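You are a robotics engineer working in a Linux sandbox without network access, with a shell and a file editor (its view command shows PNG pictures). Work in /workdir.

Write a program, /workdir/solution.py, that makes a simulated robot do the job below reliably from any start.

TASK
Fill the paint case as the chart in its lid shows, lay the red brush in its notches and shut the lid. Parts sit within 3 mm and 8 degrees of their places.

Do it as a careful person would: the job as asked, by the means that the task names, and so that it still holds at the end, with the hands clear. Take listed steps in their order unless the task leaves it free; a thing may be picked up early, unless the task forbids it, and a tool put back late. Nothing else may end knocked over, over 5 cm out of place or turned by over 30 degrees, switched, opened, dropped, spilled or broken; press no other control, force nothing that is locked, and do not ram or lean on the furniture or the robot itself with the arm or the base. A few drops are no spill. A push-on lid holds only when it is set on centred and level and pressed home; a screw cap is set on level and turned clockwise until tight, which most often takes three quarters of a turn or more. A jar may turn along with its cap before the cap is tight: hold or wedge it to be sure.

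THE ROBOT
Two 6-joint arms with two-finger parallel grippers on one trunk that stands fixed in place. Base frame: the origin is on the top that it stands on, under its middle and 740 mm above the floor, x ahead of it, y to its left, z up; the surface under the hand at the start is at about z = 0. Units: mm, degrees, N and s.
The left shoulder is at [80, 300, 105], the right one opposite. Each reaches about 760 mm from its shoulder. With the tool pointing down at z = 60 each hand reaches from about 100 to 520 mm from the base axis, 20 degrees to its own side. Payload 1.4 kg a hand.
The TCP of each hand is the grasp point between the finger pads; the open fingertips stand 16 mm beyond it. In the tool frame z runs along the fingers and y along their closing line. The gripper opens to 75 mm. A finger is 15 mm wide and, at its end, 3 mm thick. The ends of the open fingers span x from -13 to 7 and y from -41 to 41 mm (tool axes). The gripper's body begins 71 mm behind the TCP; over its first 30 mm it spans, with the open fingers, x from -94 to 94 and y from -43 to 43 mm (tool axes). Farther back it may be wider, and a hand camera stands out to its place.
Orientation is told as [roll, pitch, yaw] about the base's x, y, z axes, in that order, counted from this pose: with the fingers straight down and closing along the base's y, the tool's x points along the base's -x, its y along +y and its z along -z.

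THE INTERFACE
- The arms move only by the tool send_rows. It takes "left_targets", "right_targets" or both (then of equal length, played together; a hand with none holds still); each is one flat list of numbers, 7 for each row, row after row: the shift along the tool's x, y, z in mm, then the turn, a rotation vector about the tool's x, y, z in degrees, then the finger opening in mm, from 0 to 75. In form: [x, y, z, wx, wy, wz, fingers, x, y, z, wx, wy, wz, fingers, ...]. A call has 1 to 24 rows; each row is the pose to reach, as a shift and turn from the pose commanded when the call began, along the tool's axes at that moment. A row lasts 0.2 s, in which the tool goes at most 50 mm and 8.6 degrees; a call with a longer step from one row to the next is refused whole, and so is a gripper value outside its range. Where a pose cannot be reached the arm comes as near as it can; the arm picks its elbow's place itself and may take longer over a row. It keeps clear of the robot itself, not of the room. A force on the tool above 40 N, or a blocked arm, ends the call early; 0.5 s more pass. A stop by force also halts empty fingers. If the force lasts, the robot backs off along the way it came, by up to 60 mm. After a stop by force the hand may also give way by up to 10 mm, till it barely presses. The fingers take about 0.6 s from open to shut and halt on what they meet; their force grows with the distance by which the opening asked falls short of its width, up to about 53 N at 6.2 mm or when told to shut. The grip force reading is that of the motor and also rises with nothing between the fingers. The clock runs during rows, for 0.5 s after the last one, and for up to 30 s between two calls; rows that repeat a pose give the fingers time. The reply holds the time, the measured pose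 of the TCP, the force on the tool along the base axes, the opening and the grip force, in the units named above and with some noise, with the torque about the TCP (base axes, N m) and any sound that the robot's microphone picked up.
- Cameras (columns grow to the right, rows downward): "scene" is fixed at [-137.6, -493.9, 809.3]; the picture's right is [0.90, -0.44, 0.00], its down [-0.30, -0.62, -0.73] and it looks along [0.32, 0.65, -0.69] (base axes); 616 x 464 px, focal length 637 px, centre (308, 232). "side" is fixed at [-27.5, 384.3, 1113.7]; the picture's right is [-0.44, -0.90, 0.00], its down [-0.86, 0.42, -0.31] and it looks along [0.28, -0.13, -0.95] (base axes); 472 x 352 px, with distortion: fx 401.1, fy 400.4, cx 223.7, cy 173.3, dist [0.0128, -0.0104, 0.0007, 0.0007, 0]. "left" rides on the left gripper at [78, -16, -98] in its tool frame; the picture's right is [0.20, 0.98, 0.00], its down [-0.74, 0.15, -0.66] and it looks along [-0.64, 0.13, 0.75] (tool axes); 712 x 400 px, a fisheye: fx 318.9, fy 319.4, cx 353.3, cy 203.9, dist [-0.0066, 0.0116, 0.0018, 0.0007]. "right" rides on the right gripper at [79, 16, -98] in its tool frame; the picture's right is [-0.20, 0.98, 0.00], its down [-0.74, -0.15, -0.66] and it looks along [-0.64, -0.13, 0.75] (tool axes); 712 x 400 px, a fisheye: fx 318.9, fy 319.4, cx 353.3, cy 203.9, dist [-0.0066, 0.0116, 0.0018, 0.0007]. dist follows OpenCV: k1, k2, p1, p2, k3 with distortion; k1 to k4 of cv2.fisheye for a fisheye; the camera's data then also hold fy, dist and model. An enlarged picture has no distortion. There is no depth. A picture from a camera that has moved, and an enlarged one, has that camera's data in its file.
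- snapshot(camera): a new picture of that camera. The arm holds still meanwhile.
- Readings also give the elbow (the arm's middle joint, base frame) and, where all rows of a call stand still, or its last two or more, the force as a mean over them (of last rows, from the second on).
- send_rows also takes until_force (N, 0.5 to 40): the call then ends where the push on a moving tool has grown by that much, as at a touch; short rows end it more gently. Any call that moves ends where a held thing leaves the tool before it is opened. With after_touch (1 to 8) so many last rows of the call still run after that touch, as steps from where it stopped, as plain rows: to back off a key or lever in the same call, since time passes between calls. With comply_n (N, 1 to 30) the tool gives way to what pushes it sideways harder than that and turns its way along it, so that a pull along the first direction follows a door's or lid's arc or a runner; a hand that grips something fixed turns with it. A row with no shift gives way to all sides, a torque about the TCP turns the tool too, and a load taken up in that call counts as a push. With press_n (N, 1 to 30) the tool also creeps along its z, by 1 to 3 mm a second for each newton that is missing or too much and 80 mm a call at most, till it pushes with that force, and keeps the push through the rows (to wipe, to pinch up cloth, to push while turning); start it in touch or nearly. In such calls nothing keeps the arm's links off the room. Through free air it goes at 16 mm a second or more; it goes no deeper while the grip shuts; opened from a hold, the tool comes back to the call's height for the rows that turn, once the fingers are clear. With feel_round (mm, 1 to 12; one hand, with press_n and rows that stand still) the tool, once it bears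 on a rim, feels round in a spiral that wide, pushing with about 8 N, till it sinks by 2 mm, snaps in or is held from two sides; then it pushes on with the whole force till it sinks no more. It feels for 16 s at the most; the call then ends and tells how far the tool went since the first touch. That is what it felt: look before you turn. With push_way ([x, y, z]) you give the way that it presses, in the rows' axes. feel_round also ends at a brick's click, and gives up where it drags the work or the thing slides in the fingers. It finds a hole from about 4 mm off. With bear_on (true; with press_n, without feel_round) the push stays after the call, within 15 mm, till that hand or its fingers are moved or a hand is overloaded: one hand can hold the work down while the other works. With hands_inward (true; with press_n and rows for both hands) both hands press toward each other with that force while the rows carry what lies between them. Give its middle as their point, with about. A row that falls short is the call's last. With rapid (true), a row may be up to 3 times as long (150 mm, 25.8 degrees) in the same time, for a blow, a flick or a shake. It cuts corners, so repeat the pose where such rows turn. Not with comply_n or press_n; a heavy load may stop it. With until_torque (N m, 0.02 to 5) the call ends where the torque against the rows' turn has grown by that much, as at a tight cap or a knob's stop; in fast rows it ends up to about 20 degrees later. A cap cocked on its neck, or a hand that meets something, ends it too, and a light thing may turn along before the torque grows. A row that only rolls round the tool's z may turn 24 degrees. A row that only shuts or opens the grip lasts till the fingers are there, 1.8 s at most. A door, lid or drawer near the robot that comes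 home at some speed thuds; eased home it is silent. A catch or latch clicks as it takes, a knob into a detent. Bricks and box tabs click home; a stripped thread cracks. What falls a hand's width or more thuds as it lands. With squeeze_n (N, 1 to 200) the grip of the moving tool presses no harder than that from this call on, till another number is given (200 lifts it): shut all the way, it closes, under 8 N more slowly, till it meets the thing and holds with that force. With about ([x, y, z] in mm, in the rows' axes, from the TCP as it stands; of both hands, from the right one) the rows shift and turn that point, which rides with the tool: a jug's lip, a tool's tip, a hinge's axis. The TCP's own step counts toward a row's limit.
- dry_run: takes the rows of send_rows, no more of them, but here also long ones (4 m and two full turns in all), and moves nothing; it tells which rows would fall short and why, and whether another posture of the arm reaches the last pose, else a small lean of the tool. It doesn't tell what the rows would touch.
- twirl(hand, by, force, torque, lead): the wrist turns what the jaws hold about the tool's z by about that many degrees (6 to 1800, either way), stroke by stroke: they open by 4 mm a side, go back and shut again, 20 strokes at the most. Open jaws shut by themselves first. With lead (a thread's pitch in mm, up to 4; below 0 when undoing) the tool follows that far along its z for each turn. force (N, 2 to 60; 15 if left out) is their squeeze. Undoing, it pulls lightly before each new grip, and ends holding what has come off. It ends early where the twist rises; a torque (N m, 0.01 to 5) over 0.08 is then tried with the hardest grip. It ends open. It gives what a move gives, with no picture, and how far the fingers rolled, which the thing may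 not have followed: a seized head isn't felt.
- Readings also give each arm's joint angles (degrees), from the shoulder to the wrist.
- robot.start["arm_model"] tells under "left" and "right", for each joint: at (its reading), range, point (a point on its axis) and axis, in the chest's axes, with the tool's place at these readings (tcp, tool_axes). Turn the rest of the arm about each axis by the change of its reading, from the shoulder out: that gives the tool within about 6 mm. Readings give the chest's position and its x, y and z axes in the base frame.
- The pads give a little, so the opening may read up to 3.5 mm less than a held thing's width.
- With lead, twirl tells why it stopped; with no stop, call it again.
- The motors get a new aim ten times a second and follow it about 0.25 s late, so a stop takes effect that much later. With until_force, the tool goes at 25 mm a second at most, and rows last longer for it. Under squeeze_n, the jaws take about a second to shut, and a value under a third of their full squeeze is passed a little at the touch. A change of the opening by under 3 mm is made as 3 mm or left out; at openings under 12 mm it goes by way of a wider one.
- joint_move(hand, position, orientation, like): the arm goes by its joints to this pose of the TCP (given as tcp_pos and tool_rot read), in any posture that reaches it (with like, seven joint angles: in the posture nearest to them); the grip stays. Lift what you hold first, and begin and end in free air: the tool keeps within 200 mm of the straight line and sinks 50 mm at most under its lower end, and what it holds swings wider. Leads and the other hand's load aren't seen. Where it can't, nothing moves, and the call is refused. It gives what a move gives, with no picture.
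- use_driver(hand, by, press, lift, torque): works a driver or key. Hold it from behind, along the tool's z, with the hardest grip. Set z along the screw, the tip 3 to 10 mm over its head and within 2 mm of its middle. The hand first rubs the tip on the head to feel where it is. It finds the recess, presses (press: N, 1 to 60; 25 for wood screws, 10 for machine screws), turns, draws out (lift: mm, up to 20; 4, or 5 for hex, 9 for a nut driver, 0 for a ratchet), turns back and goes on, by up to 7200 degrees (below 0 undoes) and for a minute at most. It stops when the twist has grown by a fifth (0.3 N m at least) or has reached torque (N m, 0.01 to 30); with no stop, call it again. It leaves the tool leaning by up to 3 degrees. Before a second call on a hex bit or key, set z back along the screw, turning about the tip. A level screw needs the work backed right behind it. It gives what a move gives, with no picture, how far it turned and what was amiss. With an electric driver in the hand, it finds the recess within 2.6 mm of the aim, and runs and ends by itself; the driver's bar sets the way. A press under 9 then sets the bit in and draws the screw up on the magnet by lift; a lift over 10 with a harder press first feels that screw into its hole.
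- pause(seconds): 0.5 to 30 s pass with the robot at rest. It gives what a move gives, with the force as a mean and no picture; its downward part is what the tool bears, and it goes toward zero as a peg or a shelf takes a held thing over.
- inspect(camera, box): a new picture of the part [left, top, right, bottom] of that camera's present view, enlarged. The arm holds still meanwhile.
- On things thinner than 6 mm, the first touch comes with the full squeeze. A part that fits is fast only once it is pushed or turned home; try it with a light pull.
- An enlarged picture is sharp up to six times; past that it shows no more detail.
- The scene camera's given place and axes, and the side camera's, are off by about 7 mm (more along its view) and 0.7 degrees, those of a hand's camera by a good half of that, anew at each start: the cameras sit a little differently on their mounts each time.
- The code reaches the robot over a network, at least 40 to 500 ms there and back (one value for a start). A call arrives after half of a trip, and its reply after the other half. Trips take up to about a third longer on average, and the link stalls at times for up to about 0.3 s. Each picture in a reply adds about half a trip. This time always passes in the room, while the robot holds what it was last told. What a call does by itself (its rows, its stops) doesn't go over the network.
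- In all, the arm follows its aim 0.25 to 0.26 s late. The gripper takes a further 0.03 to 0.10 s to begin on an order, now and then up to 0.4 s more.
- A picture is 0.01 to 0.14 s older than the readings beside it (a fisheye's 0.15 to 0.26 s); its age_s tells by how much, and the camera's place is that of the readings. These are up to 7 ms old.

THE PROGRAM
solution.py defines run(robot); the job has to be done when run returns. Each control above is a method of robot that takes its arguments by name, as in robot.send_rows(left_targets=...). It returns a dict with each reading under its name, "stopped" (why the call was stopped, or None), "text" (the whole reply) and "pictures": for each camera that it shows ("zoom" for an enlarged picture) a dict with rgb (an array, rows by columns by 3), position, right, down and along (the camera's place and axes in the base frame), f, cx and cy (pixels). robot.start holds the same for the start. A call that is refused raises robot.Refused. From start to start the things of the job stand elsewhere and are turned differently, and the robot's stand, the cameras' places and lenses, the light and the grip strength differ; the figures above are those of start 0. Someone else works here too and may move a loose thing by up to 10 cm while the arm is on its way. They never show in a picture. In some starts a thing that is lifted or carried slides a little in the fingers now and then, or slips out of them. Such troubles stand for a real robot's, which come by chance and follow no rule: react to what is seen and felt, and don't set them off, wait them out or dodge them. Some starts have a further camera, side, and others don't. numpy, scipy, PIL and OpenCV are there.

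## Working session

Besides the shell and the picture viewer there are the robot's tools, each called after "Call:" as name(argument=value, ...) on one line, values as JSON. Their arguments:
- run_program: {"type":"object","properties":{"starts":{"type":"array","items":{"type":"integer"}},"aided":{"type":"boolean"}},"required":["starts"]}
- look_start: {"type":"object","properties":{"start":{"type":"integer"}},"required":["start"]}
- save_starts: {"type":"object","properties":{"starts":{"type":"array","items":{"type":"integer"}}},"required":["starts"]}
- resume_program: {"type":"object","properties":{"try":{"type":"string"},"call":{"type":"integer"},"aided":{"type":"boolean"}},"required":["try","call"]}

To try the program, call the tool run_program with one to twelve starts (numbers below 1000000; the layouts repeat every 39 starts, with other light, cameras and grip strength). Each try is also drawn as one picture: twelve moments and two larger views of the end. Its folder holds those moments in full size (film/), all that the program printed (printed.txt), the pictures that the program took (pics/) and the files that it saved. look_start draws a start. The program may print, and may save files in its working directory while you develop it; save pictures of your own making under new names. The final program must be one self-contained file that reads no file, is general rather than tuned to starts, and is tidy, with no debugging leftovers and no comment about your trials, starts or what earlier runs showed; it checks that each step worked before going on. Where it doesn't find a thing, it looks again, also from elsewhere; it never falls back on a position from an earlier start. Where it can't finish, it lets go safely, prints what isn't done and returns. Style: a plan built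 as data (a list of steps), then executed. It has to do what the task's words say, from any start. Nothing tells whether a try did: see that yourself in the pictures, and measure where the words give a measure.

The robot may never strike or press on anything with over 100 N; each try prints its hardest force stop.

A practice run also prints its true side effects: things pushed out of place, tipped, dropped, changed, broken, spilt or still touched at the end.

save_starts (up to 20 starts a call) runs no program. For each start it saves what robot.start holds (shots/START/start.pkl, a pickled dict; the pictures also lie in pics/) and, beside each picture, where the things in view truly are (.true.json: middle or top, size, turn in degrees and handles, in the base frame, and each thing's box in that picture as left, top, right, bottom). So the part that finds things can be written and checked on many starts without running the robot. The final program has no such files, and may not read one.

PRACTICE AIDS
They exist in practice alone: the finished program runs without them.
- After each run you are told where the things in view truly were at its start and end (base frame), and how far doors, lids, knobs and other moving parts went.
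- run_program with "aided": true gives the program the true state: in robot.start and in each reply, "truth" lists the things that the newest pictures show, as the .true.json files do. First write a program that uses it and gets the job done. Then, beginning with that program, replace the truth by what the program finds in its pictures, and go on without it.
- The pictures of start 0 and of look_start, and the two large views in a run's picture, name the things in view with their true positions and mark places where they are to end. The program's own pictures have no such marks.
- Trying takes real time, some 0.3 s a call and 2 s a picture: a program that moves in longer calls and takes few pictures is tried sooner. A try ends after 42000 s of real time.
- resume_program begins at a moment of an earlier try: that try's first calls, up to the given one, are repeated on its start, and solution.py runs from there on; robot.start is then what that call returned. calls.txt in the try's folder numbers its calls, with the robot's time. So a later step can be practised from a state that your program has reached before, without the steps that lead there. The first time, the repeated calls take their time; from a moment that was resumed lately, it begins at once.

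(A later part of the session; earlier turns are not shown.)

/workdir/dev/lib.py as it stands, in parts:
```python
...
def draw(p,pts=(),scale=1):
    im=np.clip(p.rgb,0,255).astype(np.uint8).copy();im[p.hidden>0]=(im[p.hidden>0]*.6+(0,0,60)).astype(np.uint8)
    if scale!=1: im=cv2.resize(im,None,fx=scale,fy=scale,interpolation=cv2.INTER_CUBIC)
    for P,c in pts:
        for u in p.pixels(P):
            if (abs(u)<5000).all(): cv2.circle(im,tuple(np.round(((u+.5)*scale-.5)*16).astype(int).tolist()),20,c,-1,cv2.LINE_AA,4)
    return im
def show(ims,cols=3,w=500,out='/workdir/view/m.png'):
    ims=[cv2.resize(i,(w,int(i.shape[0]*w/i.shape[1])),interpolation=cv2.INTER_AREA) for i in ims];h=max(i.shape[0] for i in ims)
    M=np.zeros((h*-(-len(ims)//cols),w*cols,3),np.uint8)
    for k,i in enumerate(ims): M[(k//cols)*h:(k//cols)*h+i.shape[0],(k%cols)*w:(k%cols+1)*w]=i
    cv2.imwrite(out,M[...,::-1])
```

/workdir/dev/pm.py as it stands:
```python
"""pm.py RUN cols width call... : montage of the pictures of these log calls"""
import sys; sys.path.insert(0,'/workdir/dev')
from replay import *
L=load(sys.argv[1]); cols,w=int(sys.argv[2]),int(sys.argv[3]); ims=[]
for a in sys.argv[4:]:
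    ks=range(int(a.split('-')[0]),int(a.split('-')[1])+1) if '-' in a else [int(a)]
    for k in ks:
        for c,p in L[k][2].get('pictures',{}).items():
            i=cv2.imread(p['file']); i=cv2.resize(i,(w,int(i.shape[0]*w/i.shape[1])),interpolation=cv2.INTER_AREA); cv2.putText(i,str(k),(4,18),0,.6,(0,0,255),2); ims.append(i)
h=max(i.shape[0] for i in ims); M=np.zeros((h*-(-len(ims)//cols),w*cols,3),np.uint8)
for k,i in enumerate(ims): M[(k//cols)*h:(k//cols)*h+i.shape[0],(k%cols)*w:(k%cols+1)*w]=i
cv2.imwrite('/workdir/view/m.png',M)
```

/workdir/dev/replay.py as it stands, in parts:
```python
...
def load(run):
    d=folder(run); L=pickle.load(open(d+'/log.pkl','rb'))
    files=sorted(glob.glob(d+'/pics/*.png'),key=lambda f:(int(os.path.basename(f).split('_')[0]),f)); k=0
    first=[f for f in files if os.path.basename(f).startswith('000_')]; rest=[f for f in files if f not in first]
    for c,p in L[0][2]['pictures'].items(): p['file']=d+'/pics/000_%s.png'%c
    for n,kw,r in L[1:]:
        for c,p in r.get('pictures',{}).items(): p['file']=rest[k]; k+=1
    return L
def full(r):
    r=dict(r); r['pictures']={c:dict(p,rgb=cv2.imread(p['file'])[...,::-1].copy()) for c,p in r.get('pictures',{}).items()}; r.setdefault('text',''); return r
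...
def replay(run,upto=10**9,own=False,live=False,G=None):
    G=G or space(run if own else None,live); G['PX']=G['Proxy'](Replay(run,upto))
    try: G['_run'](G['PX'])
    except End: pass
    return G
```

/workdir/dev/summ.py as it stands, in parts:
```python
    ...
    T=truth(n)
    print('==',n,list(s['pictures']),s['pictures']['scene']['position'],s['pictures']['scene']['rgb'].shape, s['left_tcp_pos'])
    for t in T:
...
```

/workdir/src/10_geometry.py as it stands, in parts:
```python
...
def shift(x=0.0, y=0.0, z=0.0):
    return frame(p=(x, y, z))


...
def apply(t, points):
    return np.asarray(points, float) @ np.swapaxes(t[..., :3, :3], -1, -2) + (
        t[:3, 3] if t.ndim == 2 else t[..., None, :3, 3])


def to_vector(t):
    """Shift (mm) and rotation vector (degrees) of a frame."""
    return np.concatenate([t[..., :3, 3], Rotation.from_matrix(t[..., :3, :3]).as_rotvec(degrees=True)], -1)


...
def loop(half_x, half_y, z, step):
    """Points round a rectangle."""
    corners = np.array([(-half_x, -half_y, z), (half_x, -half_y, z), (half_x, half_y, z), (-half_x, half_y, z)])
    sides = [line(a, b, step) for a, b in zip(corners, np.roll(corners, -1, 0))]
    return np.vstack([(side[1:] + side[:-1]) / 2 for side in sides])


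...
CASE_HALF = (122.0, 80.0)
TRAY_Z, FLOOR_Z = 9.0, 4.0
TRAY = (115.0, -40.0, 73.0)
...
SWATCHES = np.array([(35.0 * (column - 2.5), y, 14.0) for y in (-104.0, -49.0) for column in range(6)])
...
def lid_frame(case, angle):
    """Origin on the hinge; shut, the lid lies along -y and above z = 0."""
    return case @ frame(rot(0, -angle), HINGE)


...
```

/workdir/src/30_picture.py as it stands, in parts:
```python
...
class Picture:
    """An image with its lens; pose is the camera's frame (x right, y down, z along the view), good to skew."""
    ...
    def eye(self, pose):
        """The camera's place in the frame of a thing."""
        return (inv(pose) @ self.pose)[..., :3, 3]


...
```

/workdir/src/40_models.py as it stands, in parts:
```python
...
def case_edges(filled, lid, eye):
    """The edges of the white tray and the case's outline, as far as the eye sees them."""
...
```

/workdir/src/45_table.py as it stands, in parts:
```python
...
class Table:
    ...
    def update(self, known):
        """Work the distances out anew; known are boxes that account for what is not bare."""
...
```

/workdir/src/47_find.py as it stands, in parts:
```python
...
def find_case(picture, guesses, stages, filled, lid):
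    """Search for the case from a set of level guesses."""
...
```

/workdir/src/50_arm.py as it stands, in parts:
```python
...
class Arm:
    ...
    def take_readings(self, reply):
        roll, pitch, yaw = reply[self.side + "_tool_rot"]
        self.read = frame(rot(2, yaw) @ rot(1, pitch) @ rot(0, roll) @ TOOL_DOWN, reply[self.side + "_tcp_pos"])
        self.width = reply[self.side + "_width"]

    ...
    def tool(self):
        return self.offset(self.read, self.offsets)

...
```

```bash
cd /workdir; tail -n +19 runs/017_start9/dbg.txt | cut -c1-190 | head -150
```

```text
[6 p4 t11]  best_hold pan(529 -137 0 y152 t0)  (3s cpu)
[6 p4 t11]  steady left 
[6 p4 t11]  steady right 
[6 p4 t11]  best_hold pan(529 -137 0 y152 t0)  (3s cpu)
[6 p4 t11]  steady left 
[6 p4 t11]  steady right 
[6 p4 t11]  = False
[6 p4 t11] attempt fill well 1 of the back row
[6 p4 t11]  pick pan(581 -316 0 y178 t0) Move(20.0 right w36 (7 -0 24 y-0 t30) ->(403 -19 4 y-91 t0))
[6 p4 t11]   travel left (247 333 130 y-170 t10) 
[7 p4 t27]   travel right (574 -315 84 y178 t30) 52.0
[9 p5 t30]    pic right case None pans 12 as 12 chart 12 brush (11, 2) [ 0.  -0.  -0.1 -2.  -0.  -0. ]
[11 p6 t33]   pic right case None pans 12 as 12 chart 12 brush (11, 2) [ 0.  -0.  -0.1 -2.  -0.  -0. ]
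[13 p7 t36]   colour [0.85 0.61 0.02] [0.87 0.62 0.02] 4.077991879499969
[13 p7 t36]   close [-0.  -1.6  0.   0.3  0.1 -1.9] [ 0.  -0.1 -0.1 -2.1  0.   1.4]
[16 p7 t41]  seat_pan right 0
[16 p7 t41]   travel right (403 -25 61 y-91 t30) True
[18 p8 t48]    pic right case ('0.88', (6, 0)) pans 12 as 12 chart 12 brush (11, 2) [ 0.  -0.8  1.1 -2.2 -0.   1. ]
[20 p9 t52]   pic right case ('0.99', (6, 1)) pans 12 as 12 chart 12 brush (11, 2) [ 0.  -0.6  1.1 -2.4  0.1  0.3]
[21 p10 t52]   gaps [ 1.4 -6.8] h 21.6 pan [-0.7 -7.1 21.8  0.4  0.5 -0.7] held [ 8.5  0.1 26.5] w 35.0
[23 p11 t58]   gaps [2.4 0.1] h 5.1 pan [-1.8 -0.5  7.3  3.6  5.1  0. ] held [ 8.3  0.1 26.6] w 35.0
[25 p12 t60]   gaps [0.7 2. ] h 4.3 pan [-0.2  1.3  6.9  4.4  5.8  0.5] held [ 9.2  0.3 25.4] w 35.0
[27 p13 t63]   gaps [2.2 1.6] h 3.7 pan [-1.5  1.1  6.2  4.2  6.  -0.3] held [ 9.   0.2 25.6] w 35.0
[31 p14 t71]   gaps [1.1 0.8] h -5.4 pan [-0.7  0.3 -5.   0.5  1.3  0.2] held [ 8.2  0.2 26.7] w 35.0
[31 p14 t71]   let_go right 48.0 
[33 p14 t76]   confirm_seat right pan(411 -20 4 y-90 t1) 0
[34 p15 t76]    lodged [-0.4  0.3 -0.6 -0.  -0.7 -0.2]
[34 p15 t76]  = True
[34 p15 t76] attempt fill well 2 of the back row
[34 p15 t76]  pick pan(348 -510 0 y101 t0) Move(22.1 right w36 (5 -0 24 y-0 t20) ->(411 -56 4 y-90 t0))
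[34 p15 t76]   travel right (347 -505 84 y101 t20) 52.0 
[37 p16 t84]   pic right case None pans 11 as 11 chart 12 brush (11, 2) [ 0.  -0.4  1.1 -2.3 -0.3  0.5]
[39 p17 t87]   colour [0.84 0.4  0.19] [0.98 0.44 0.16] 3.9360264309213364
[39 p17 t87]   close [-3.1 -2.5 -1.3  1.2 -0.2 -1.4] [ 0.  -0.3  0.6 -2.4 -0.3  0.9]
[39 p17 t87]   !! Setback the pan is not of the colour that it seemed
[39 p17 t87]  steady left 
[39 p17 t87]  steady right
[41 p18 t89]   pic right case None pans 11 as 10 chart 12 brush (11, 2) [ 0.  -0.3  0.6 -2.4 -0.3  0.9]
[41 p18 t89]  look_again
[41 p18 t89]   scan_fixed
[42 p19 t89]    pic fixed case ('1.00', (3, -1)) pans 11 as 10 chart 12 brush (11, 2) 
[43 p20 t89]    pic fixed case ('0.96', (3, 0)) pans 11 as 10 chart 12 brush (11, 2) 
[44 p21 t89]    pic fixed case ('0.86', (2, 0)) pans 11 as 10 chart 12 brush (11, 2) 
[45 p22 t89]    pic fixed case None pans 11 as 10 chart 12 brush (11, 2) 
[46 p23 t89]    pic fixed case ('0.85', (4, 0)) pans 12 as 10 chart 12 brush (11, 2) 
[47 p24 t89]    pic fixed case None pans 12 as 10 chart 12 brush (11, 2) 
[48 p25 t89]    pic fixed case ('0.87', (4, 0)) pans 12 as 10 chart 12 brush (11, 2) 
[49 p26 t89]    pic fixed case None pans 12 as 10 chart 12 brush (11, 2) 
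[50 p27 t89]    pic fixed case ('0.94', (9, -1)) pans 12 as 10 chart 12 brush (11, 2) 
[51 p28 t89]    pic fixed case ('0.95', (9, -1)) pans 12 as 10 chart 12 brush (11, 2) 
[52 p29 t89]    pic fixed case ('0.94', (10, -1)) pans 12 as 10 chart 12 brush (11, 2) 
[53 p30 t89]    pic fixed case None pans 12 as 10 chart 12 brush (11, 2) 
[54 p31 t89]    pic fixed case None pans 12 as 10 chart 12 brush (11, 2) 
[54 p31 t89]   view
[56 p32 t107]    pic left case None pans 12 as 10 chart 12 brush (11, 2) [0. 0. 0. 0. 0. 0.]
[56 p32 t107]    = True
[56 p32 t107]   view
[59 p33 t115]    pic left case None pans 12 as 10 chart 12 brush (11, 2) [0. 0. 0. 0. 0. 0.]
[59 p33 t115]    = True
[59 p33 t115]   view
[61 p34 t118]    pic left case None pans 12 as 10 chart 12 brush (11, 2) [0. 0. 0. 0. 0. 0.]
[61 p34 t118]    = True
[61 p34 t118]   view
[63 p35 t121]    pic left case None pans 12 as 10 chart 12 brush (11, 2) [0. 0. 0. 0. 0. 0.]
[63 p35 t121]    = True
[63 p35 t121]   view
[65 p36 t127]    pic left case None pans 12 as 10 chart 12 brush (11, 2) [0. 0. 0. 0. 0. 0.]
[65 p36 t127]    = True
[65 p36 t127]   view
[67 p37 t140]    pic left case None pans 12 as 10 chart 12 brush (11, 2) [0. 0. 0. 0. 0. 0.]
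[67 p37 t140]    = True
[67 p37 t140]   view
[69 p38 t144]    pic left case ('0.75', (5, 0)) pans 12 as 10 chart 12 brush (11, 2) [ 0.   0.5  0.5 -1.3  0.4 -0.1]
[69 p38 t144]    = True
[69 p38 t144]   view
[71 p39 t148]    pic left case ('0.72', (4, 0)) pans 12 as 10 chart 12 brush (11, 2) [ 0.   0.7  0.5 -1.6  0.4 -0.4]
[71 p39 t148]    = True
[71 p39 t148]  clear_behind_lid
[71 p39 t148]   best_hold pan(483 -229 0 y76 t0) 
[71 p39 t148]   !! Setback the lid cannot be held aside
[71 p39 t148]  steady left 
[71 p39 t148]  steady right 
[71 p39 t148]  look_again
[71 p39 t148]   scan_fixed
[72 p40 t148]    pic fixed case None pans 12 as 10 chart 12 brush (11, 2) 
[73 p41 t148]    pic fixed case None pans 12 as 10 chart 12 brush (11, 2) 
[74 p42 t148]    pic fixed case None pans 12 as 10 chart 12 brush (11, 2) 
[75 p43 t148]    pic fixed case None pans 12 as 10 chart 12 brush (11, 2) 
[76 p44 t148]    pic fixed case None pans 12 as 10 chart 12 brush (11, 2) 
[77 p45 t148]    pic fixed case None pans 12 as 10 chart 12 brush (11, 2) 
[78 p46 t148]    pic fixed case None pans 12 as 10 chart 12 brush (11, 2) 
[79 p47 t148]    pic fixed case ('0.94', (9, -1)) pans 12 as 10 chart 12 brush (11, 2) 
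[80 p48 t148]    pic fixed case ('0.95', (9, -1)) pans 12 as 10 chart 12 brush (11, 2) 
[81 p49 t148]    pic fixed case ('0.94', (10, -1)) pans 12 as 10 chart 12 brush (11, 2) 
[82 p50 t148]    pic fixed case ('0.95', (10, -1)) pans 12 as 10 chart 12 brush (11, 2) 
[83 p51 t148]    pic fixed case None pans 12 as 10 chart 12 brush (11, 2) 
[84 p52 t148]    pic fixed case None pans 12 as 10 chart 12 brush (11, 2) 
[84 p52 t148]   view
[86 p53 t168]    pic left case None pans 12 as 10 chart 12 brush (11, 2) [ 0.   0.7  0.5 -1.6  0.4 -0.4]
[86 p53 t168]    = True
[86 p53 t168]   view
[88 p54 t172]    pic left case None pans 12 as 10 chart 12 brush (11, 2) [ 0.   0.7  0.5 -1.6  0.4 -0.4]
[88 p54 t172]    = True
[88 p54 t172]   view
[90 p55 t178]    pic left case None pans 12 as 10 chart 12 brush (11, 2) [ 0.   0.7  0.5 -1.6  0.4 -0.4]
[90 p55 t178]    = True
[90 p55 t178]   view
[92 p56 t182]    pic left case ('0.76', (11, -2)) pans 12 as 10 chart 12 brush (11, 2) [ 0.   1.  -0.  -1.9  0.4  1.1]
[92 p56 t182]    = True
[92 p56 t182]   view
[94 p57 t187]    pic left case None pans 12 as 10 chart 12 brush (11, 2) [ 0.   1.  -0.  -1.9  0.4  1.1]
[94 p57 t187]    = True
[94 p57 t187]   view
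[96 p58 t193]    pic left case None pans 12 as 10 chart 12 brush (11, 2) [ 0.   1.  -0.  -1.9  0.4  1.1]
[96 p58 t193]    = True
[96 p58 t193]   view
[98 p59 t196]    pic left case None pans 12 as 10 chart 12 brush (11, 2) [ 0.   1.  -0.  -1.9  0.4  1.1]
[98 p59 t196]    = True
[98 p59 t196]   view
[100 p60 t200]    pic left case None pans 12 as 10 chart 12 brush (11, 2) [ 0.   1.  -0.  -1.9  0.4  1.1]
[100 p60 t200]    = True
[100 p60 t200]  clear_behind_lid
[100 p60 t200]   best_hold pan(529 -135 0 y150 t0)  (3s cpu)
[100 p60 t200]   !! Setback the lid cannot be held aside
[100 p60 t200]  steady left 
[100 p60 t200]  steady right 
[100 p60 t200]  look_again
[100 p60 t200]   scan_fixed
[101 p61 t200]    pic fixed case None pans 12 as 10 chart 12 brush (11, 2) 
[102 p62 t200]    pic fixed case None pans 12 as 10 chart 12 brush (11, 2) 
[103 p63 t200]    pic fixed case None pans 12 as 10 chart 12 brush (11, 2) 
[104 p64 t200]    pic fixed case None pans 12 as 10 chart 12 brush (11, 2) 
[105 p65 t200]    pic fixed case None pans 12 as 10 chart 12 brush (11, 2) 
[106 p66 t200]    pic fixed case None pans 12 as 10 chart 12 brush (11, 2) 
[107 p67 t200]    pic fixed case None pans 12 as 10 chart 12 brush (11, 2) 
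[108 p68 t200]    pic fixed case ('0.96', (9, -1)) pans 12 as 10 chart 12 brush (11, 2) 
[109 p69 t200]    pic fixed case ('0.94', (9, -1)) pans 12 as 10 chart 12 brush (11, 2) 
[110 p70 t200]    pic fixed case ('0.94', (9, -1)) pans 12 as 10 chart 12 brush (11, 2) 
[111 p71 t200]    pic fixed case ('0.95', (10, -1)) pans 12 as 10 chart 12 brush (11, 2) 
[112 p72 t200]    pic fixed case None pans 12 as 10 chart 12 brush (11, 2) 
[112 p72 t200]   view
[114 p73 t218]    pic left case None pans 12 as 10 chart 12 brush (11, 2) [ 0.   1.  -0.  -1.9  0.4  1.1]
[114 p73 t218]    = True
[114 p73 t218]   view
[116 p74 t222]    pic left case None pans 12 as 10 chart 12 brush (11, 2) [ 0.   1.  -0.  -1.9  0.4  1.1]
[116 p74 t222]    = True
[116 p74 t222]   view
[118 p75 t228]    pic left case ('0.71', (14, -2)) pans 12 as 10 chart 12 brush (11, 2) [ 0.   1.3 -0.2 -2.1  0.3  1.2]
[118 p75 t228]    = True
[118 p75 t228]   view
```

```bash
cd /workdir; grep -v -E ' pic |= True|view$|steady' runs/017_start9/dbg.txt | awk -F'[][ ]' '$2>140' | cut -c1-150 | head -120
```

```text
[142 p90 t273]   colour [0.87 0.41 0.2 ] [0.93 0.43 0.16] 3.951629003798686
[142 p90 t273]   close [-1.  -0.7 -0.9  1.  -0.1 -0.5] [ 0.  -0.3  0.4 -2.6 -0.3  1.1]
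[145 p90 t278]  seat_pan right 1
[145 p90 t278]   travel right (412 -60 58 y-90 t20) True
[151 p93 t290]   gaps [-1.8 -0.9] h 24.1 pan [ 2.2 -1.5 24.2 -0.2  0.4  0.5] held [ 4.2  0.3 23.2] w 35.0
[153 p94 t297]   gaps [ 1.2 -0.8] h 5.4 pan [-0.6 -1.4  7.8  3.8  5.4  0.2] held [ 4.8  0.2 22.4] w 35.0
[155 p95 t300]   gaps [3.5 3.4] h 4.1 pan [-2.9  2.8  6.8  4.7  5.9  0. ] held [ 4.7  0.3 22.6] w 35.0
[159 p96 t308]   gaps [-1.7  2. ] h 2.8 pan [2.2 1.5 3.9 0.9 3.7 0.2] held [ 6.2  0.3 19.5] w 35.0
[161 p97 t311]   gaps [0.5 1. ] h 6.8 pan [-0.1  0.4  7.4  0.8  1.6  0.3] held [ 4.9  0.3 22.4] w 35.0
[163 p98 t314]   gaps [1.9 0.2] h 3.2 pan [-1.1 -0.2  5.7  4.4  5.3 -0.6] held [ 4.8  0.2 22.5] w 35.0
[165 p99 t316]   gaps [2.  2.4] h 3.8 pan [-1.4  1.8  6.5  4.4  6.3  0.1] held [ 4.8  0.3 22.5] w 35.0
[169 p100 t324]   gaps [2.5 0.5] h -3.9 pan [-1.6  0.1 -0.7  0.5 14.6 -0.1] held [ 1.2  0.1 20.6] w 35.0
[171 p101 t327]   gaps [-4.4  0.3] h 4.2 pan [ 5.  -0.2  5.4  0.4  5.3 -0. ] held [ 6.9  0.1 17.1] w 35.0
[173 p102 t330]   gaps [ 5.9 -0.6] h 1.8 pan [-5.4 -1.2  3.4  4.2  1.1 -0.1] held [ 5.2  0.2 22. ] w 35.0
[175 p103 t333]   gaps [2.5 2.1] h 3.4 pan [-1.8  1.6  5.9  4.3  5.7 -0.4] held [ 4.8  0.3 22.5] w 35.0
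[179 p104 t341]   gaps [2.4 0.5] h -3.9 pan [-1.4  0.1 -0.6  0.5 14.9 -0.3] held [ 1.1  0.2 20.5] w 35.0
[181 p105 t344]   gaps [-4.6 -0.5] h 4.7 pan [ 5.1 -0.9  5.7  0.5  4.1 -0.1] held [ 7.2  0.2 17.3] w 35.0
[183 p106 t347]   gaps [ 6.  -0.3] h 1.1 pan [-5.4 -0.8  2.9  3.9  2.4 -0.2] held [ 5.3  0.2 22. ] w 35.0
[185 p107 t350]   gaps [2.4 3. ] h 4.0 pan [-1.7  2.5  6.6  4.5  5.7 -0.2] held [ 4.9  0.3 22.4] w 35.0
[189 p108 t358]   gaps [2.4 0.3] h -3.9 pan [-1.4 -0.1 -0.6  0.8 14.6 -0.3] held [ 1.2  0.2 20.7] w 35.0
[191 p109 t361]   gaps [-4.3  0.2] h 4.2 pan [ 4.9 -0.2  5.4  0.6  4.9 -0.2] held [ 7.   0.2 17.4] w 35.0
[191 p109 t361]   !! Awkward the pan did not go into its well
[191 p109 t361]  put_aside right
[191 p109 t361]   set_down right (222 -213 0 y107 t0)
[191 p109 t361]    travel right (223 -215 52 y107 t16) 
[196 p110 t377]    let_go right 51.0 
[201 p112 t382]  pick pan(227 -214 0 y108 t0) Move(23.4 right w36 (-5 -0 24 y180 t20) ->(412 -56 4 y89 t0))
[201 p112 t382]   travel right (228 -219 84 y-72 t20) 52.0 
[206 p114 t397]   colour [0.82 0.36 0.07] [0.87 0.41 0.2 ] 4.002960128381174
[206 p114 t397]   close [ 0.5 -1.1 -1.1  0.2  0.6 -1.2] [ 0.   0.1  0.1 -2.6 -0.2  1.3]
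[209 p114 t402]  seat_pan right 1
[209 p114 t402]   travel right (412 -61 58 y-91 t20) True
[214 p117 t407]   gaps [-2.  -1.6] h 24.6 pan [ 2.5 -2.1 24.7 -0.1  0.6 -0. ] held [ 2.8 -0.  24.2] w 35.0
[216 p118 t414]   gaps [ 0.4 -0.9] h 6.0 pan [ 0.2 -1.4  8.   3.5  4.4 -0.1] held [ 3.8  0.1 22.9] w 35.0
[218 p119 t417]   gaps [2.  2.9] h 3.3 pan [-1.3  2.4  5.9  4.4  5.9 -0.2] held [ 3.7  0.2 23. ] w 35.0
[222 p120 t424]   gaps [0.3 2. ] h 0.6 pan [0.2 1.4 1.2 1.  1.1 0.2] held [ 3.5  0.2 23.5] w 35.0
[224 p121 t427]   gaps [-0.5  1.1] h 5.7 pan [0.9 0.4 6.1 0.7 1.2 0.5] held [ 4.   0.2 22.7] w 35.0
[226 p122 t429]   gaps [2.7 1. ] h 5.0 pan [-2.1  0.4  7.4  4.2  5.3 -0.1] held [ 3.8  0.2 22.9] w 35.0
[230 p123 t437]   gaps [2.  0.7] h 1.3 pan [-1.5  0.2  1.8  0.4  1.9 -0.1] held [ 4.1  0.2 22.5] w 35.0
[232 p124 t440]   gaps [ 1.8 -0.1] h 5.5 pan [-1.3 -0.6  5.8  0.1  1.4 -0. ] held [ 3.9  0.2 22.7] w 35.0
[234 p125 t443]   gaps [2.5 0.3] h 4.5 pan [-1.8 -0.3  7.   4.2  5.7 -0.3] held [ 3.9  0.1 22.8] w 35.0
[236 p126 t445]   gaps [2.3 1.3] h 3.5 pan [-1.7  0.7  6.   4.1  5.7 -0.1] held [ 3.8  0.2 22.9] w 35.0
[240 p127 t453]   gaps [2.4 0.5] h -3.8 pan [-1.4 -0.  -0.7  0.3 14.8 -0.2] held [ 0.   0.1 21. ] w 35.0
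[242 p128 t456]   gaps [2.  0.2] h -2.2 pan [-1.4 -0.3 -0.2  0.4  8.9 -0. ] held [ 2.   0.1 25.3] w 35.0
[244 p129 t460]   gaps [ 0.4 -1.2] h 8.0 pan [ 0.3 -1.6  8.7  3.9 -2.3 -0.5] held [ 3.7  0.1 23. ] w 35.0
[246 p130 t462]   gaps [1.1 2.7] h 3.8 pan [-0.5  2.1  6.3  4.4  5.7  0.2] held [ 3.9  0.2 22.8] w 35.0
[250 p131 t470]   gaps [2.2 0.4] h -3.8 pan [-1.3 -0.1 -0.7  0.4 14.6  0. ] held [ 0.1  0.1 21. ] w 35.0
[252 p132 t473]   gaps [0.5 0.1] h 0.1 pan [-0.1 -0.4  0.5  0.3  1.6  0.2] held [ 2.7  0.2 24.2] w 35.0
[252 p132 t473]   !! Awkward the pan did not go into its well
[252 p132 t473]  put_aside right
[252 p132 t473]   set_down right (173 -192 0 y-177 t0)
[252 p132 t473]    travel right (168 -192 57 y-178 t19) 
[258 p133 t486]    let_go right 51.0 
[263 p135 t491]  pick pan(172 -194 0 y4 t0) Move(23.7 right w36 (-5 -0 24 y180 t20) ->(413 -54 4 y89 t0))
[263 p135 t491]   travel right (167 -195 84 y-176 t20) 52.0 
[267 p137 t499]   colour [0.8  0.33 0.04] [0.83 0.4  0.15] 4.016078657226718
[267 p137 t499]   close [-1.5  0.9 -0.8 -0.3  0.9 -0.3] [ 0.  -0.   0.5 -2.4 -0.1  1. ]
[270 p137 t504]  seat_pan right 1
[270 p137 t504]   travel right (413 -58 58 y-90 t21) True
[275 p140 t512]   gaps [2.3 1.2] h 25.0 pan [-1.9  0.6 25.3  0.2  0.9  0.3] held [ 3.9  0.3 24.1] w 35.0
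[277 p141 t518]   gaps [-0.3  0.5] h 5.8 pan [ 1.  -0.1  7.9  3.4  4.7 -0.1] held [ 4.7  0.3 22.9] w 35.0
[279 p142 t520]   gaps [2.  2.4] h 4.0 pan [-1.3  1.8  6.7  4.6  6.  -0.2] held [ 4.6  0.3 23.1] w 35.0
[283 p143 t528]   gaps [0.9 1.6] h 0.4 pan [-0.4  1.   1.1  1.1  1.6  0.1] held [ 4.4  0.3 23.6] w 35.0
[285 p144 t531]   gaps [1.  1.2] h 5.4 pan [-0.6  0.6  6.1  0.9  1.8  0.3] held [ 4.7  0.3 22.9] w 35.0
[287 p145 t533]   gaps [ 1.9 -0.5] h 4.6 pan [-1.2 -1.   6.9  3.9  5.6 -0.4] held [ 4.7  0.3 22.9] w 35.0
[289 p146 t536]   gaps [1.6 2.1] h 4.1 pan [-0.9  1.6  6.7  4.6  5.5 -0.2] held [ 4.7  0.3 23. ] w 35.0
[293 p147 t544]   gaps [2.4 0.5] h -3.9 pan [-1.3  0.1 -0.6  0.7 14.7 -0.4] held [ 1.   0.2 21.2] w 35.0
[295 p148 t547]   gaps [1.7 0.3] h -1.9 pan [-1.  -0.2  0.   0.6  8.6 -0.3] held [ 3.   0.3 25.3] w 35.0
[297 p149 t551]   gaps [ 0.7 -0.1] h 7.5 pan [-0.2 -0.6  8.4  4.  -1.8 -0. ] held [ 4.5  0.3 23.1] w 35.0
[299 p150 t553]   gaps [2.  1.2] h 3.2 pan [-1.2  0.7  5.7  4.4  5.4 -0.6] held [ 4.6  0.3 23.1] w 35.0
[303 p151 t561]   gaps [2.2 0.7] h -3.7 pan [-1.2  0.2 -0.5  0.3 15.2 -0.3] held [ 0.9  0.2 20.9] w 35.0
[305 p152 t564]   gaps [0.6 0.6] h -0.0 pan [ 0.   0.2  0.4  0.2  1.6 -0.4] held [ 3.3  0.2 24.5] w 35.0
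[307 p153 t567]   gaps [ 0.6 -0.6] h 6.1 pan [ 0.1 -1.1  8.3  4.1  4.5 -0.4] held [ 4.7  0.2 23. ] w 35.0
[309 p154 t570]   gaps [2.  3.1] h 4.5 pan [-1.3  2.5  7.2  4.5  6.2 -0. ] held [ 4.6  0.3 23. ] w 35.0
[313 p155 t578]   gaps [2.1 0.4] h -3.9 pan [-1.2 -0.  -0.7  0.6 14.6 -0.1] held [ 1.1  0.2 21.3] w 35.0
[315 p156 t581]   gaps [0.2 0.4] h 0.6 pan [ 0.3 -0.1  1.   0.5  1.5  0.1] held [ 4.   0.3 23.9] w 35.0
[315 p156 t581]   !! Awkward the pan did not go into its well
[315 p156 t581]  put_aside right
[315 p156 t581]   set_down right (161 1 0 y-106 t0)
[315 p156 t581]    travel right (160 -3 57 y-106 t20) 
[321 p157 t592]    let_go right 51.0 
[326 p159 t599]  = False
[326 p159 t599] attempt draw the hands back
[326 p159 t599]  travel right (225 -395 130 y150 t10) 
```

```bash
cd /workdir; python dev/pm.py 17 3 500 165 169 171 222 240 242; python - <<'EOF'
import sys; sys.path.insert(0,'/workdir/dev')
from replay import *
L=load(17)
for t in L[34][2]['truth']: print(t)
for k in range(160,172): r=L[k][2]; print(k,L[k][0],r.get('right_tcp_pos'),r.get('right_tool_rot'),r.get('right_ft_force'),r.get('right_grip_force'))
EOF
```

```text
{'name': 'paint case', 'centre': [362.0, -108.0, 9.0], 'size': [244.0, 164.0, 18.0], 'yaw': -91.0, 'tilt': 0, 'foot_top_z': [0.0, 18.0]}
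{'name': 'paint pan', 'centre': [405.0, -22.0, 14.0], 'size': [24.0, 36.0, 15.0], 'yaw': -92.0, 'tilt': 0, 'foot_top_z': [6.0, 21.0]}
{'name': 'paint pan', 'centre': [340.0, -507.0, 8.0], 'size': [24.0, 36.0, 15.0], 'yaw': 101.0, 'tilt': 0, 'foot_top_z': [0.0, 15.0]}
{'name': 'paint pan', 'centre': [90.0, 6.0, 8.0], 'size': [24.0, 36.0, 15.0], 'yaw': 73.0, 'tilt': 0, 'foot_top_z': [0.0, 15.0]}
{'name': 'paint pan', 'centre': [198.0, -285.0, 8.0], 'size': [24.0, 36.0, 15.0], 'yaw': -55.0, 'tilt': 0, 'foot_top_z': [0.0, 15.0]}
{'name': 'paint pan', 'centre': [188.0, -66.0, 8.0], 'size': [24.0, 36.0, 15.0], 'yaw': 48.0, 'tilt': 0, 'foot_top_z': [0.0, 15.0]}
{'name': 'paint pan', 'centre': [191.0, 174.0, 8.0], 'size': [24.0, 36.0, 15.0], 'yaw': -151.0, 'tilt': 0, 'foot_top_z': [0.0, 15.0]}
{'name': 'paint pan', 'centre': [332.0, 240.0, 8.0], 'size': [24.0, 36.0, 15.0], 'yaw': 48.0, 'tilt': 0, 'foot_top_z': [0.0, 15.0]}
{'name': 'paint pan', 'centre': [192.0, -467.0, 8.0], 'size': [24.0, 36.0, 15.0], 'yaw': -38.0, 'tilt': 0, 'foot_top_z': [0.0, 15.0]}
{'name': 'paint pan', 'centre': [186.0, -134.0, 8.0], 'size': [24.0, 36.0, 15.0], 'yaw': 177.0, 'tilt': 0, 'foot_top_z': [0.0, 15.0]}
{'name': 'paint pan', 'centre': [517.0, -125.0, 8.0], 'size': [24.0, 36.0, 15.0], 'yaw': -26.0, 'tilt': 0, 'foot_top_z': [0.0, 15.0]}
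{'name': 'paint pan', 'centre': [270.0, 84.0, 8.0], 'size': [24.0, 36.0, 15.0], 'yaw': 36.0, 'tilt': 0, 'foot_top_z': [0.0, 15.0]}
{'name': 'paint pan', 'centre': [420.0, 71.0, 8.0], 'size': [24.0, 36.0, 15.0], 'yaw': -168.0, 'tilt': 0, 'foot_top_z': [0.0, 15.0]}
{'name': 'watercolour brush', 'centre': [389.0, -341.0, 18.0], 'size': [156.0, 9.0, 9.0], 'yaw': -83.0, 'tilt': 0, 'foot_top_z': [14.0, 23.0]}
{'name': 'paint case lid', 'centre': [485.0, -111.0, 84.0], 'handles': [[517.0, -112.0, 165.0]], 'moves': 'turns', 'axis': [0.02, 1.0, 0.0], 'pivot': [442.0, -110.0, 12.0], 'now': 112.0, 'shut_open': [0.0, 112.0]}
{'name': 'leaflet', 'centre': [593.0, 201.0, 133.0], 'size': [420.0, 193.0, 265.0], 'yaw': -89.0, 'tilt': 0, 'foot_top_z': [0.0, 265.0]}
160 send_rows [406.5, -61.6, 40.5] [0.2, -20.6, 89.8] [6.7, 3.2, 0.3] 27.7
161 inspect None None None None
162 send_rows [405.0, -63.0, 37.6] [-3.8, -24.3, 90.2] [5.1, 3.0, 0.6] 27.5
163 inspect None None None None
164 send_rows [407.2, -63.3, 38.3] [-4.0, -25.3, 90.8] [4.8, 3.1, 0.3] 28.0
165 inspect None None None None
166 send_rows [407.5, -62.7, 34.3] [-4.4, -25.5, 91.0] [1.2, 0.2, 1.1] 28.3
167 send_rows [407.7, -63.1, 32.9] [-4.3, -25.5, 91.0] [-1.4, 0.8, 2.6] 27.6
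168 send_rows [405.6, -61.9, 28.2] [0.5, -20.1, 89.8] [-4.9, -4.6, 3.4] 27.7
169 inspect None None None None
170 send_rows [405.5, -62.0, 34.3] [0.7, -20.0, 89.8] [-0.4, -0.1, -3.3] 27.8
171 inspect None None None None
```

View /workdir/view/m.png

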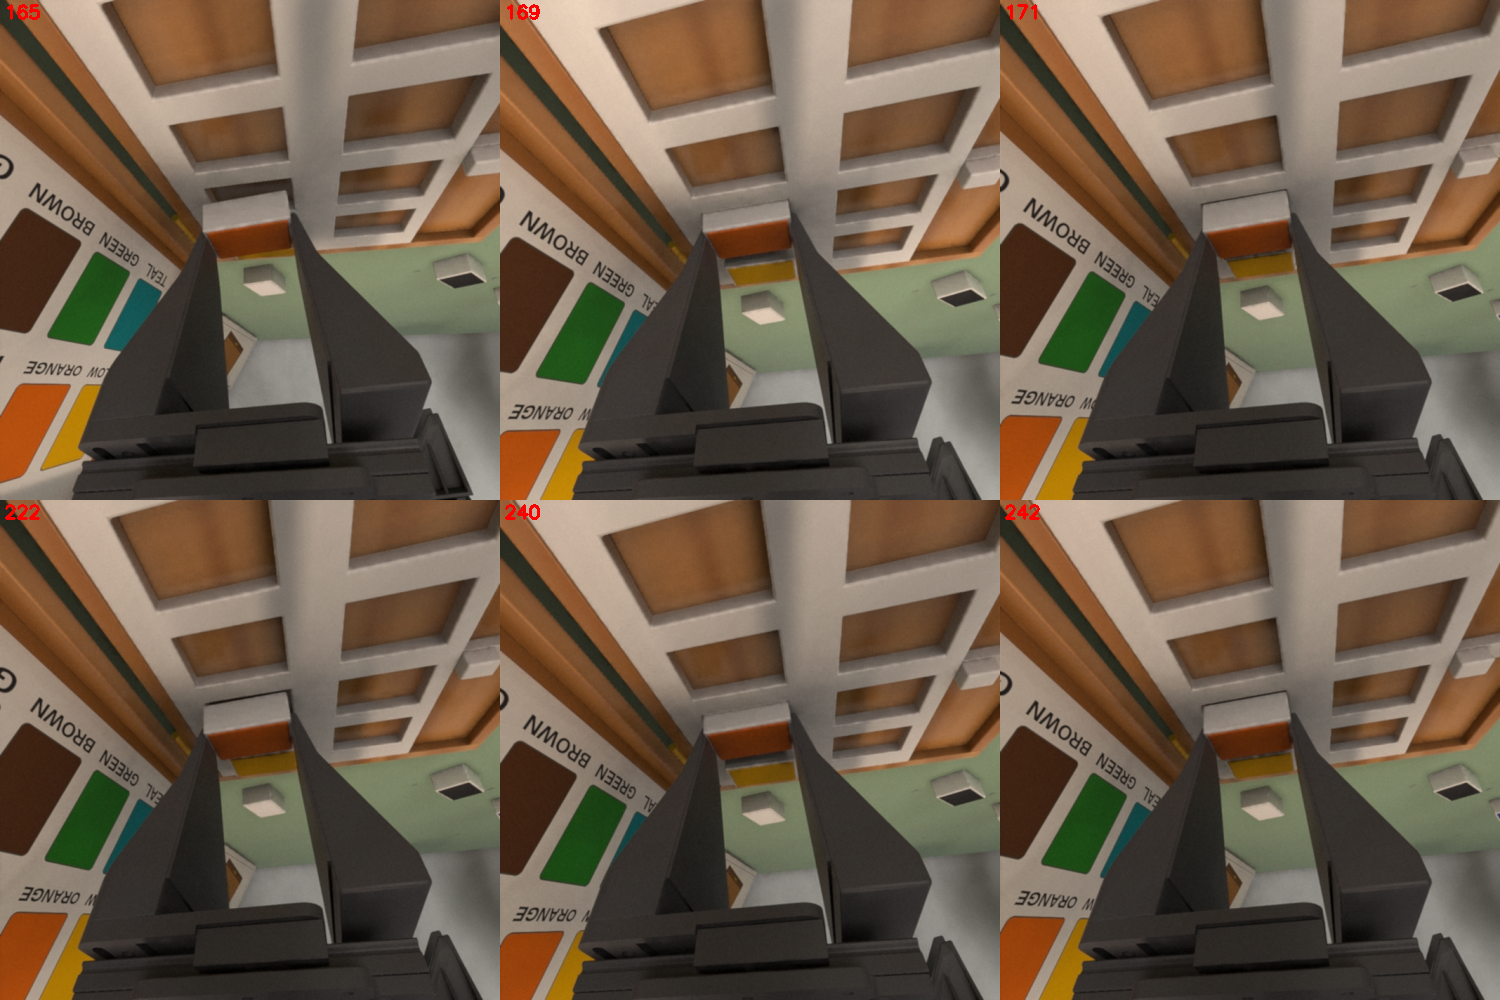

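```bash
cd /workdir
sed -i 's/^TRAY_Z, FLOOR_Z = 9.0, 4.0/TRAY_Z, FLOOR_Z = 11.0, 6.0/' src/10_geometry.py
cat dev/t_find.py dev/summ.py dev/feas.py; cat > /tmp/t.py <<'EOF'
import sys; sys.path.insert(0,'/workdir/dev')
from replay import *
G=replay(17,22,own=True); globals().update({k:v for k,v in G.items() if k[0]!='_'})
import lib
L=load(17); ims=[]; arm=RIG.arms['right']; case=RIG.scene.case@shift(z=-2)
for k in (20,69):
    d=full(L[k][2])['pictures']; d=list(d.values())[0]; p=lib.Picture(d); side='right' if k<60 else 'left'
    r=[L[j][2] for j in range(k) if 'left_tcp_pos' in L[j][2]][-1]; a=RIG.arms[side]; a.take_readings(r); p.pose=a.tool@a.mount
    f=lib.find_case(p,case[None],lib.NEAR_STAGES,[] if k<30 else [0],112.); print(f.share,f.found,to_vector(f.pose))
    lid=lib.lid_frame(f.pose,112.)
    pts=[(apply(lid,loop(122,81,z,4)+(0,-81,0)),c) for z,c in((-2,(255,0,0)),(18,(0,0,255)))]+[(apply(lid,np.vstack([loop(13.5,18.5,0,4)+s for s in SWATCHES])),(0,255,255))]+[(apply(f.pose,lib.case_edges([],112.,p.eye(f.pose))[:,:3]),(0,255,0))]
    ims.append(lib.draw(p,pts,2))
lib.show(ims,1,1400)
EOF
python /tmp/t.py
```

```text
from lib import *
from summ import truth
class A: pass
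tot=0;cols=[];chart=[]
for n in map(int,sys.argv[1:]):
    s=pickle.load(open(f'/workdir/shots/{n}/start.pkl','rb'));T=truth(n);sc=Scene();t0=time.time();txt=''
    for cam in ('scene','side'):
        if cam not in s['pictures']: continue
        p=Picture(s['pictures'][cam])
        for h in SIDE: p.hide_balls(*arm_balls(h,joints_of(h,rpose(s,h)),75))
        sc.take_in(p);txt+=' %s:%s,%d'%(cam,sc.case is not None,len(sc.pans))
    P=np.array([t['centre'][:2] for t in T if t['name']=='paint pan']);e=[norm(P-q.pose[:2,3]).min() for q in sc.pans]
    c=[t for t in T if t['name']=='paint case'][0];b=[t for t in T if t['name']=='watercolour brush'][0]
    er=lambda X,t:None if X is None else (int(norm(X[:2,3]-t['centre'][:2])),int(wrap(yaw_of(X)-t['yaw'])))
    print(n,txt,'case',er(sc.case,c),'brush',er(sc.brush,b),'pans',np.round(sorted(e)[::-1][:4]),'chart',sum(map(bool,sc.swatches)),'as',len(sc.assignment()),'%.1fs'%(time.time()-t0))
    cols+=[(n,q.colour) for q,x in zip(sc.pans,e) if x<30];chart+=[(n,k,best_colour(r)) for k,r in enumerate(sc.swatches) if r]
pickle.dump((cols,chart),open('cols.pkl','wb'))
import json,pickle,numpy as np
from PIL import Image, ImageDraw
def truth(n):
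    T={}
    for c in ['scene','side','left','right']:
        try: d=json.load(open(f'/workdir/shots/{n}/pics/000_{c}.true.json'))
        except: continue
        for t in d['things']:
            T[(t['name'],tuple(t['centre']))]=t
    return list(T.values())
if __name__=='__main__':
  for n in range(39):
    s=pickle.load(open(f'shots/{n}/start.pkl','rb'))
    T=truth(n)
    print('==',n,list(s['pictures']),s['pictures']['scene']['position'],s['pictures']['scene']['rgb'].shape, s['left_tcp_pos'])
    for t in T:
        if t['name']!='paint pan':
            print('   ',{k:v for k,v in t.items() if k not in('box','tilt','moves')})
    P=[t for t in T if t['name']=='paint pan']
    print('    pans',len(P),set(tuple(t['size']) for t in P),[(int(t['centre'][0]),int(t['centre'][1]),int(t['centre'][2])) for t in P])
import sys; sys.path.insert(0,'/workdir/dev')
exec(open('/workdir/src/10_geometry.py').read())
from summ import truth
import time
NL=sum(len(b) for b in LINK_BALLS)
def clearance(side,T,opening,obs,load=None):
    q=joints_of(side,T);ok=joint_room(q)>1.5;out=np.full(len(T),-99.)
    if not ok.any(): return out
    c,r=arm_balls(side,q[ok],opening,load)
    tip=apply(T[ok],[(0,0,16)]);r=r+0.05*np.maximum(norm(c-tip)-15,0)
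    d=c[...,2].copy()
    for o in obs: d=np.minimum(d,o.distance(c))
    for o in TRUNK: d[:,NL-4:]=np.minimum(d[:,NL-4:],o.distance(c[:,NL-4:]))
    out[ok]=(d-r).min(-1);return out
def grasp(k,pitch,extra=0,lean=0):
    R=rot(2,90*k+extra)@rot(1,pitch)@rot(0,lean)@TOOL_DOWN
    tips=np.array([(TIP_FRONT,0,16),(TIP_BACK,0,16),(-13,0,6)])@R.T
    mid=np.array([-1,0,12.])@R.T
    return frame(R,(-mid[0],-mid[1],7.5-tips[:,2].min()))
PITCH=np.arange(-45,46,5)
G=np.array([grasp(k,p) for k in range(4) for p in PITCH]).reshape(4,-1,4,4)
def world(n):
    T=truth(n);c=[t for t in T if t['name']=='paint case'][0]
    case=flat(*c['centre'][:2],c['yaw'])@shift(0,2)
    pans=[flat(*t['centre'][:2],t['yaw']) for t in T if t['name']=='paint pan']
    lf=[flat(*t['centre'][:2],t['yaw'])@shift(0,-96.5) for t in T if t['name']=='leaflet']
    b=[t for t in T if t['name']=='watercolour brush'][0]
    return case,pans,lf[0] if lf else None,flat(*b['centre'][:2],b['yaw'])
if __name__=='__main__':
  for n in range(39):
    case,pans,lf,brush=world(n)
    base=case_blocks(case)+notch_blocks(case)+(leaflet_blocks(lf,0) if lf is not None else [])+[block(brush,(-78,-5,10),(78,5,23)),block(brush,(-45,-20,0),(45,20,20))]
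    lid=lid_blocks(case,112)
    def opts(side,P,obs,extra):
        return np.array([clearance(side,P@G[k],(36 if k%2==0 else 24)+extra,obs) for k in range(4)])>0.5
    s=''
    for w in WELLS:
        others=[pan_block(case@shift(*v,4)) for v in WELLS if v!=w]
        o={h:opts(h,case@shift(*w,4),base+lid+others,4) for h in SIDE}
        def d(h):
            a=o[h].any(0)
            return '--' if not a.any() else '%2d'%abs(PITCH[a]).min()
        s+=d('left')+'/'+d('right')+' '
    bad=[]
    for i,P in enumerate(pans):
        others=[pan_block(p) for j,p in enumerate(pans) if j!=i]
        m=[min([abs(PITCH[a]).min() for a in [opts(h,P,base+l+others,12).any(0) for h in SIDE] if a.any()],default=None) for l in (lid,[])]
        if m[0] is None or m[0]>30: bad.append((np.round(apply(inv(case),P[:3,3])[:2]).astype(int).tolist(),m[0] and int(m[0]),m[1] and int(m[1])))
    print('%2d'%n,s,bad)
fetch out pans from behind the lid: the lid cannot be held aside
fetch out pans from behind the lid: the lid cannot be held aside
fetch out pans from behind the lid: the lid cannot be held aside
0.9161402 268.42908 [ 367.9  -107.3    -1.82   -0.09    0.29  -90.23]Traceback (most recent call last):
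  File "/tmp/t.py", line 9, in <module>
    f=lib.find_case(p,case[None],lib.NEAR_STAGES,[] if k<30 else [0],112.); print(f.share,f.found,to_vector(f.pose))
                                                                                  ^^^^^^^
AttributeError: 'NoneType' object has no attribute 'share'
```

```bash
cd /workdir; sed -i 's/for k in (20,69):/for k in (18,20):/' /tmp/t.py; python /tmp/t.py | tail -2
```

```text
0.83458483 531.63055 [ 369.53 -106.81   -2.16   -0.01   -0.2   -90.31]
0.9161402 268.42908 [ 367.9  -107.3    -1.82   -0.09    0.29  -90.23]
```

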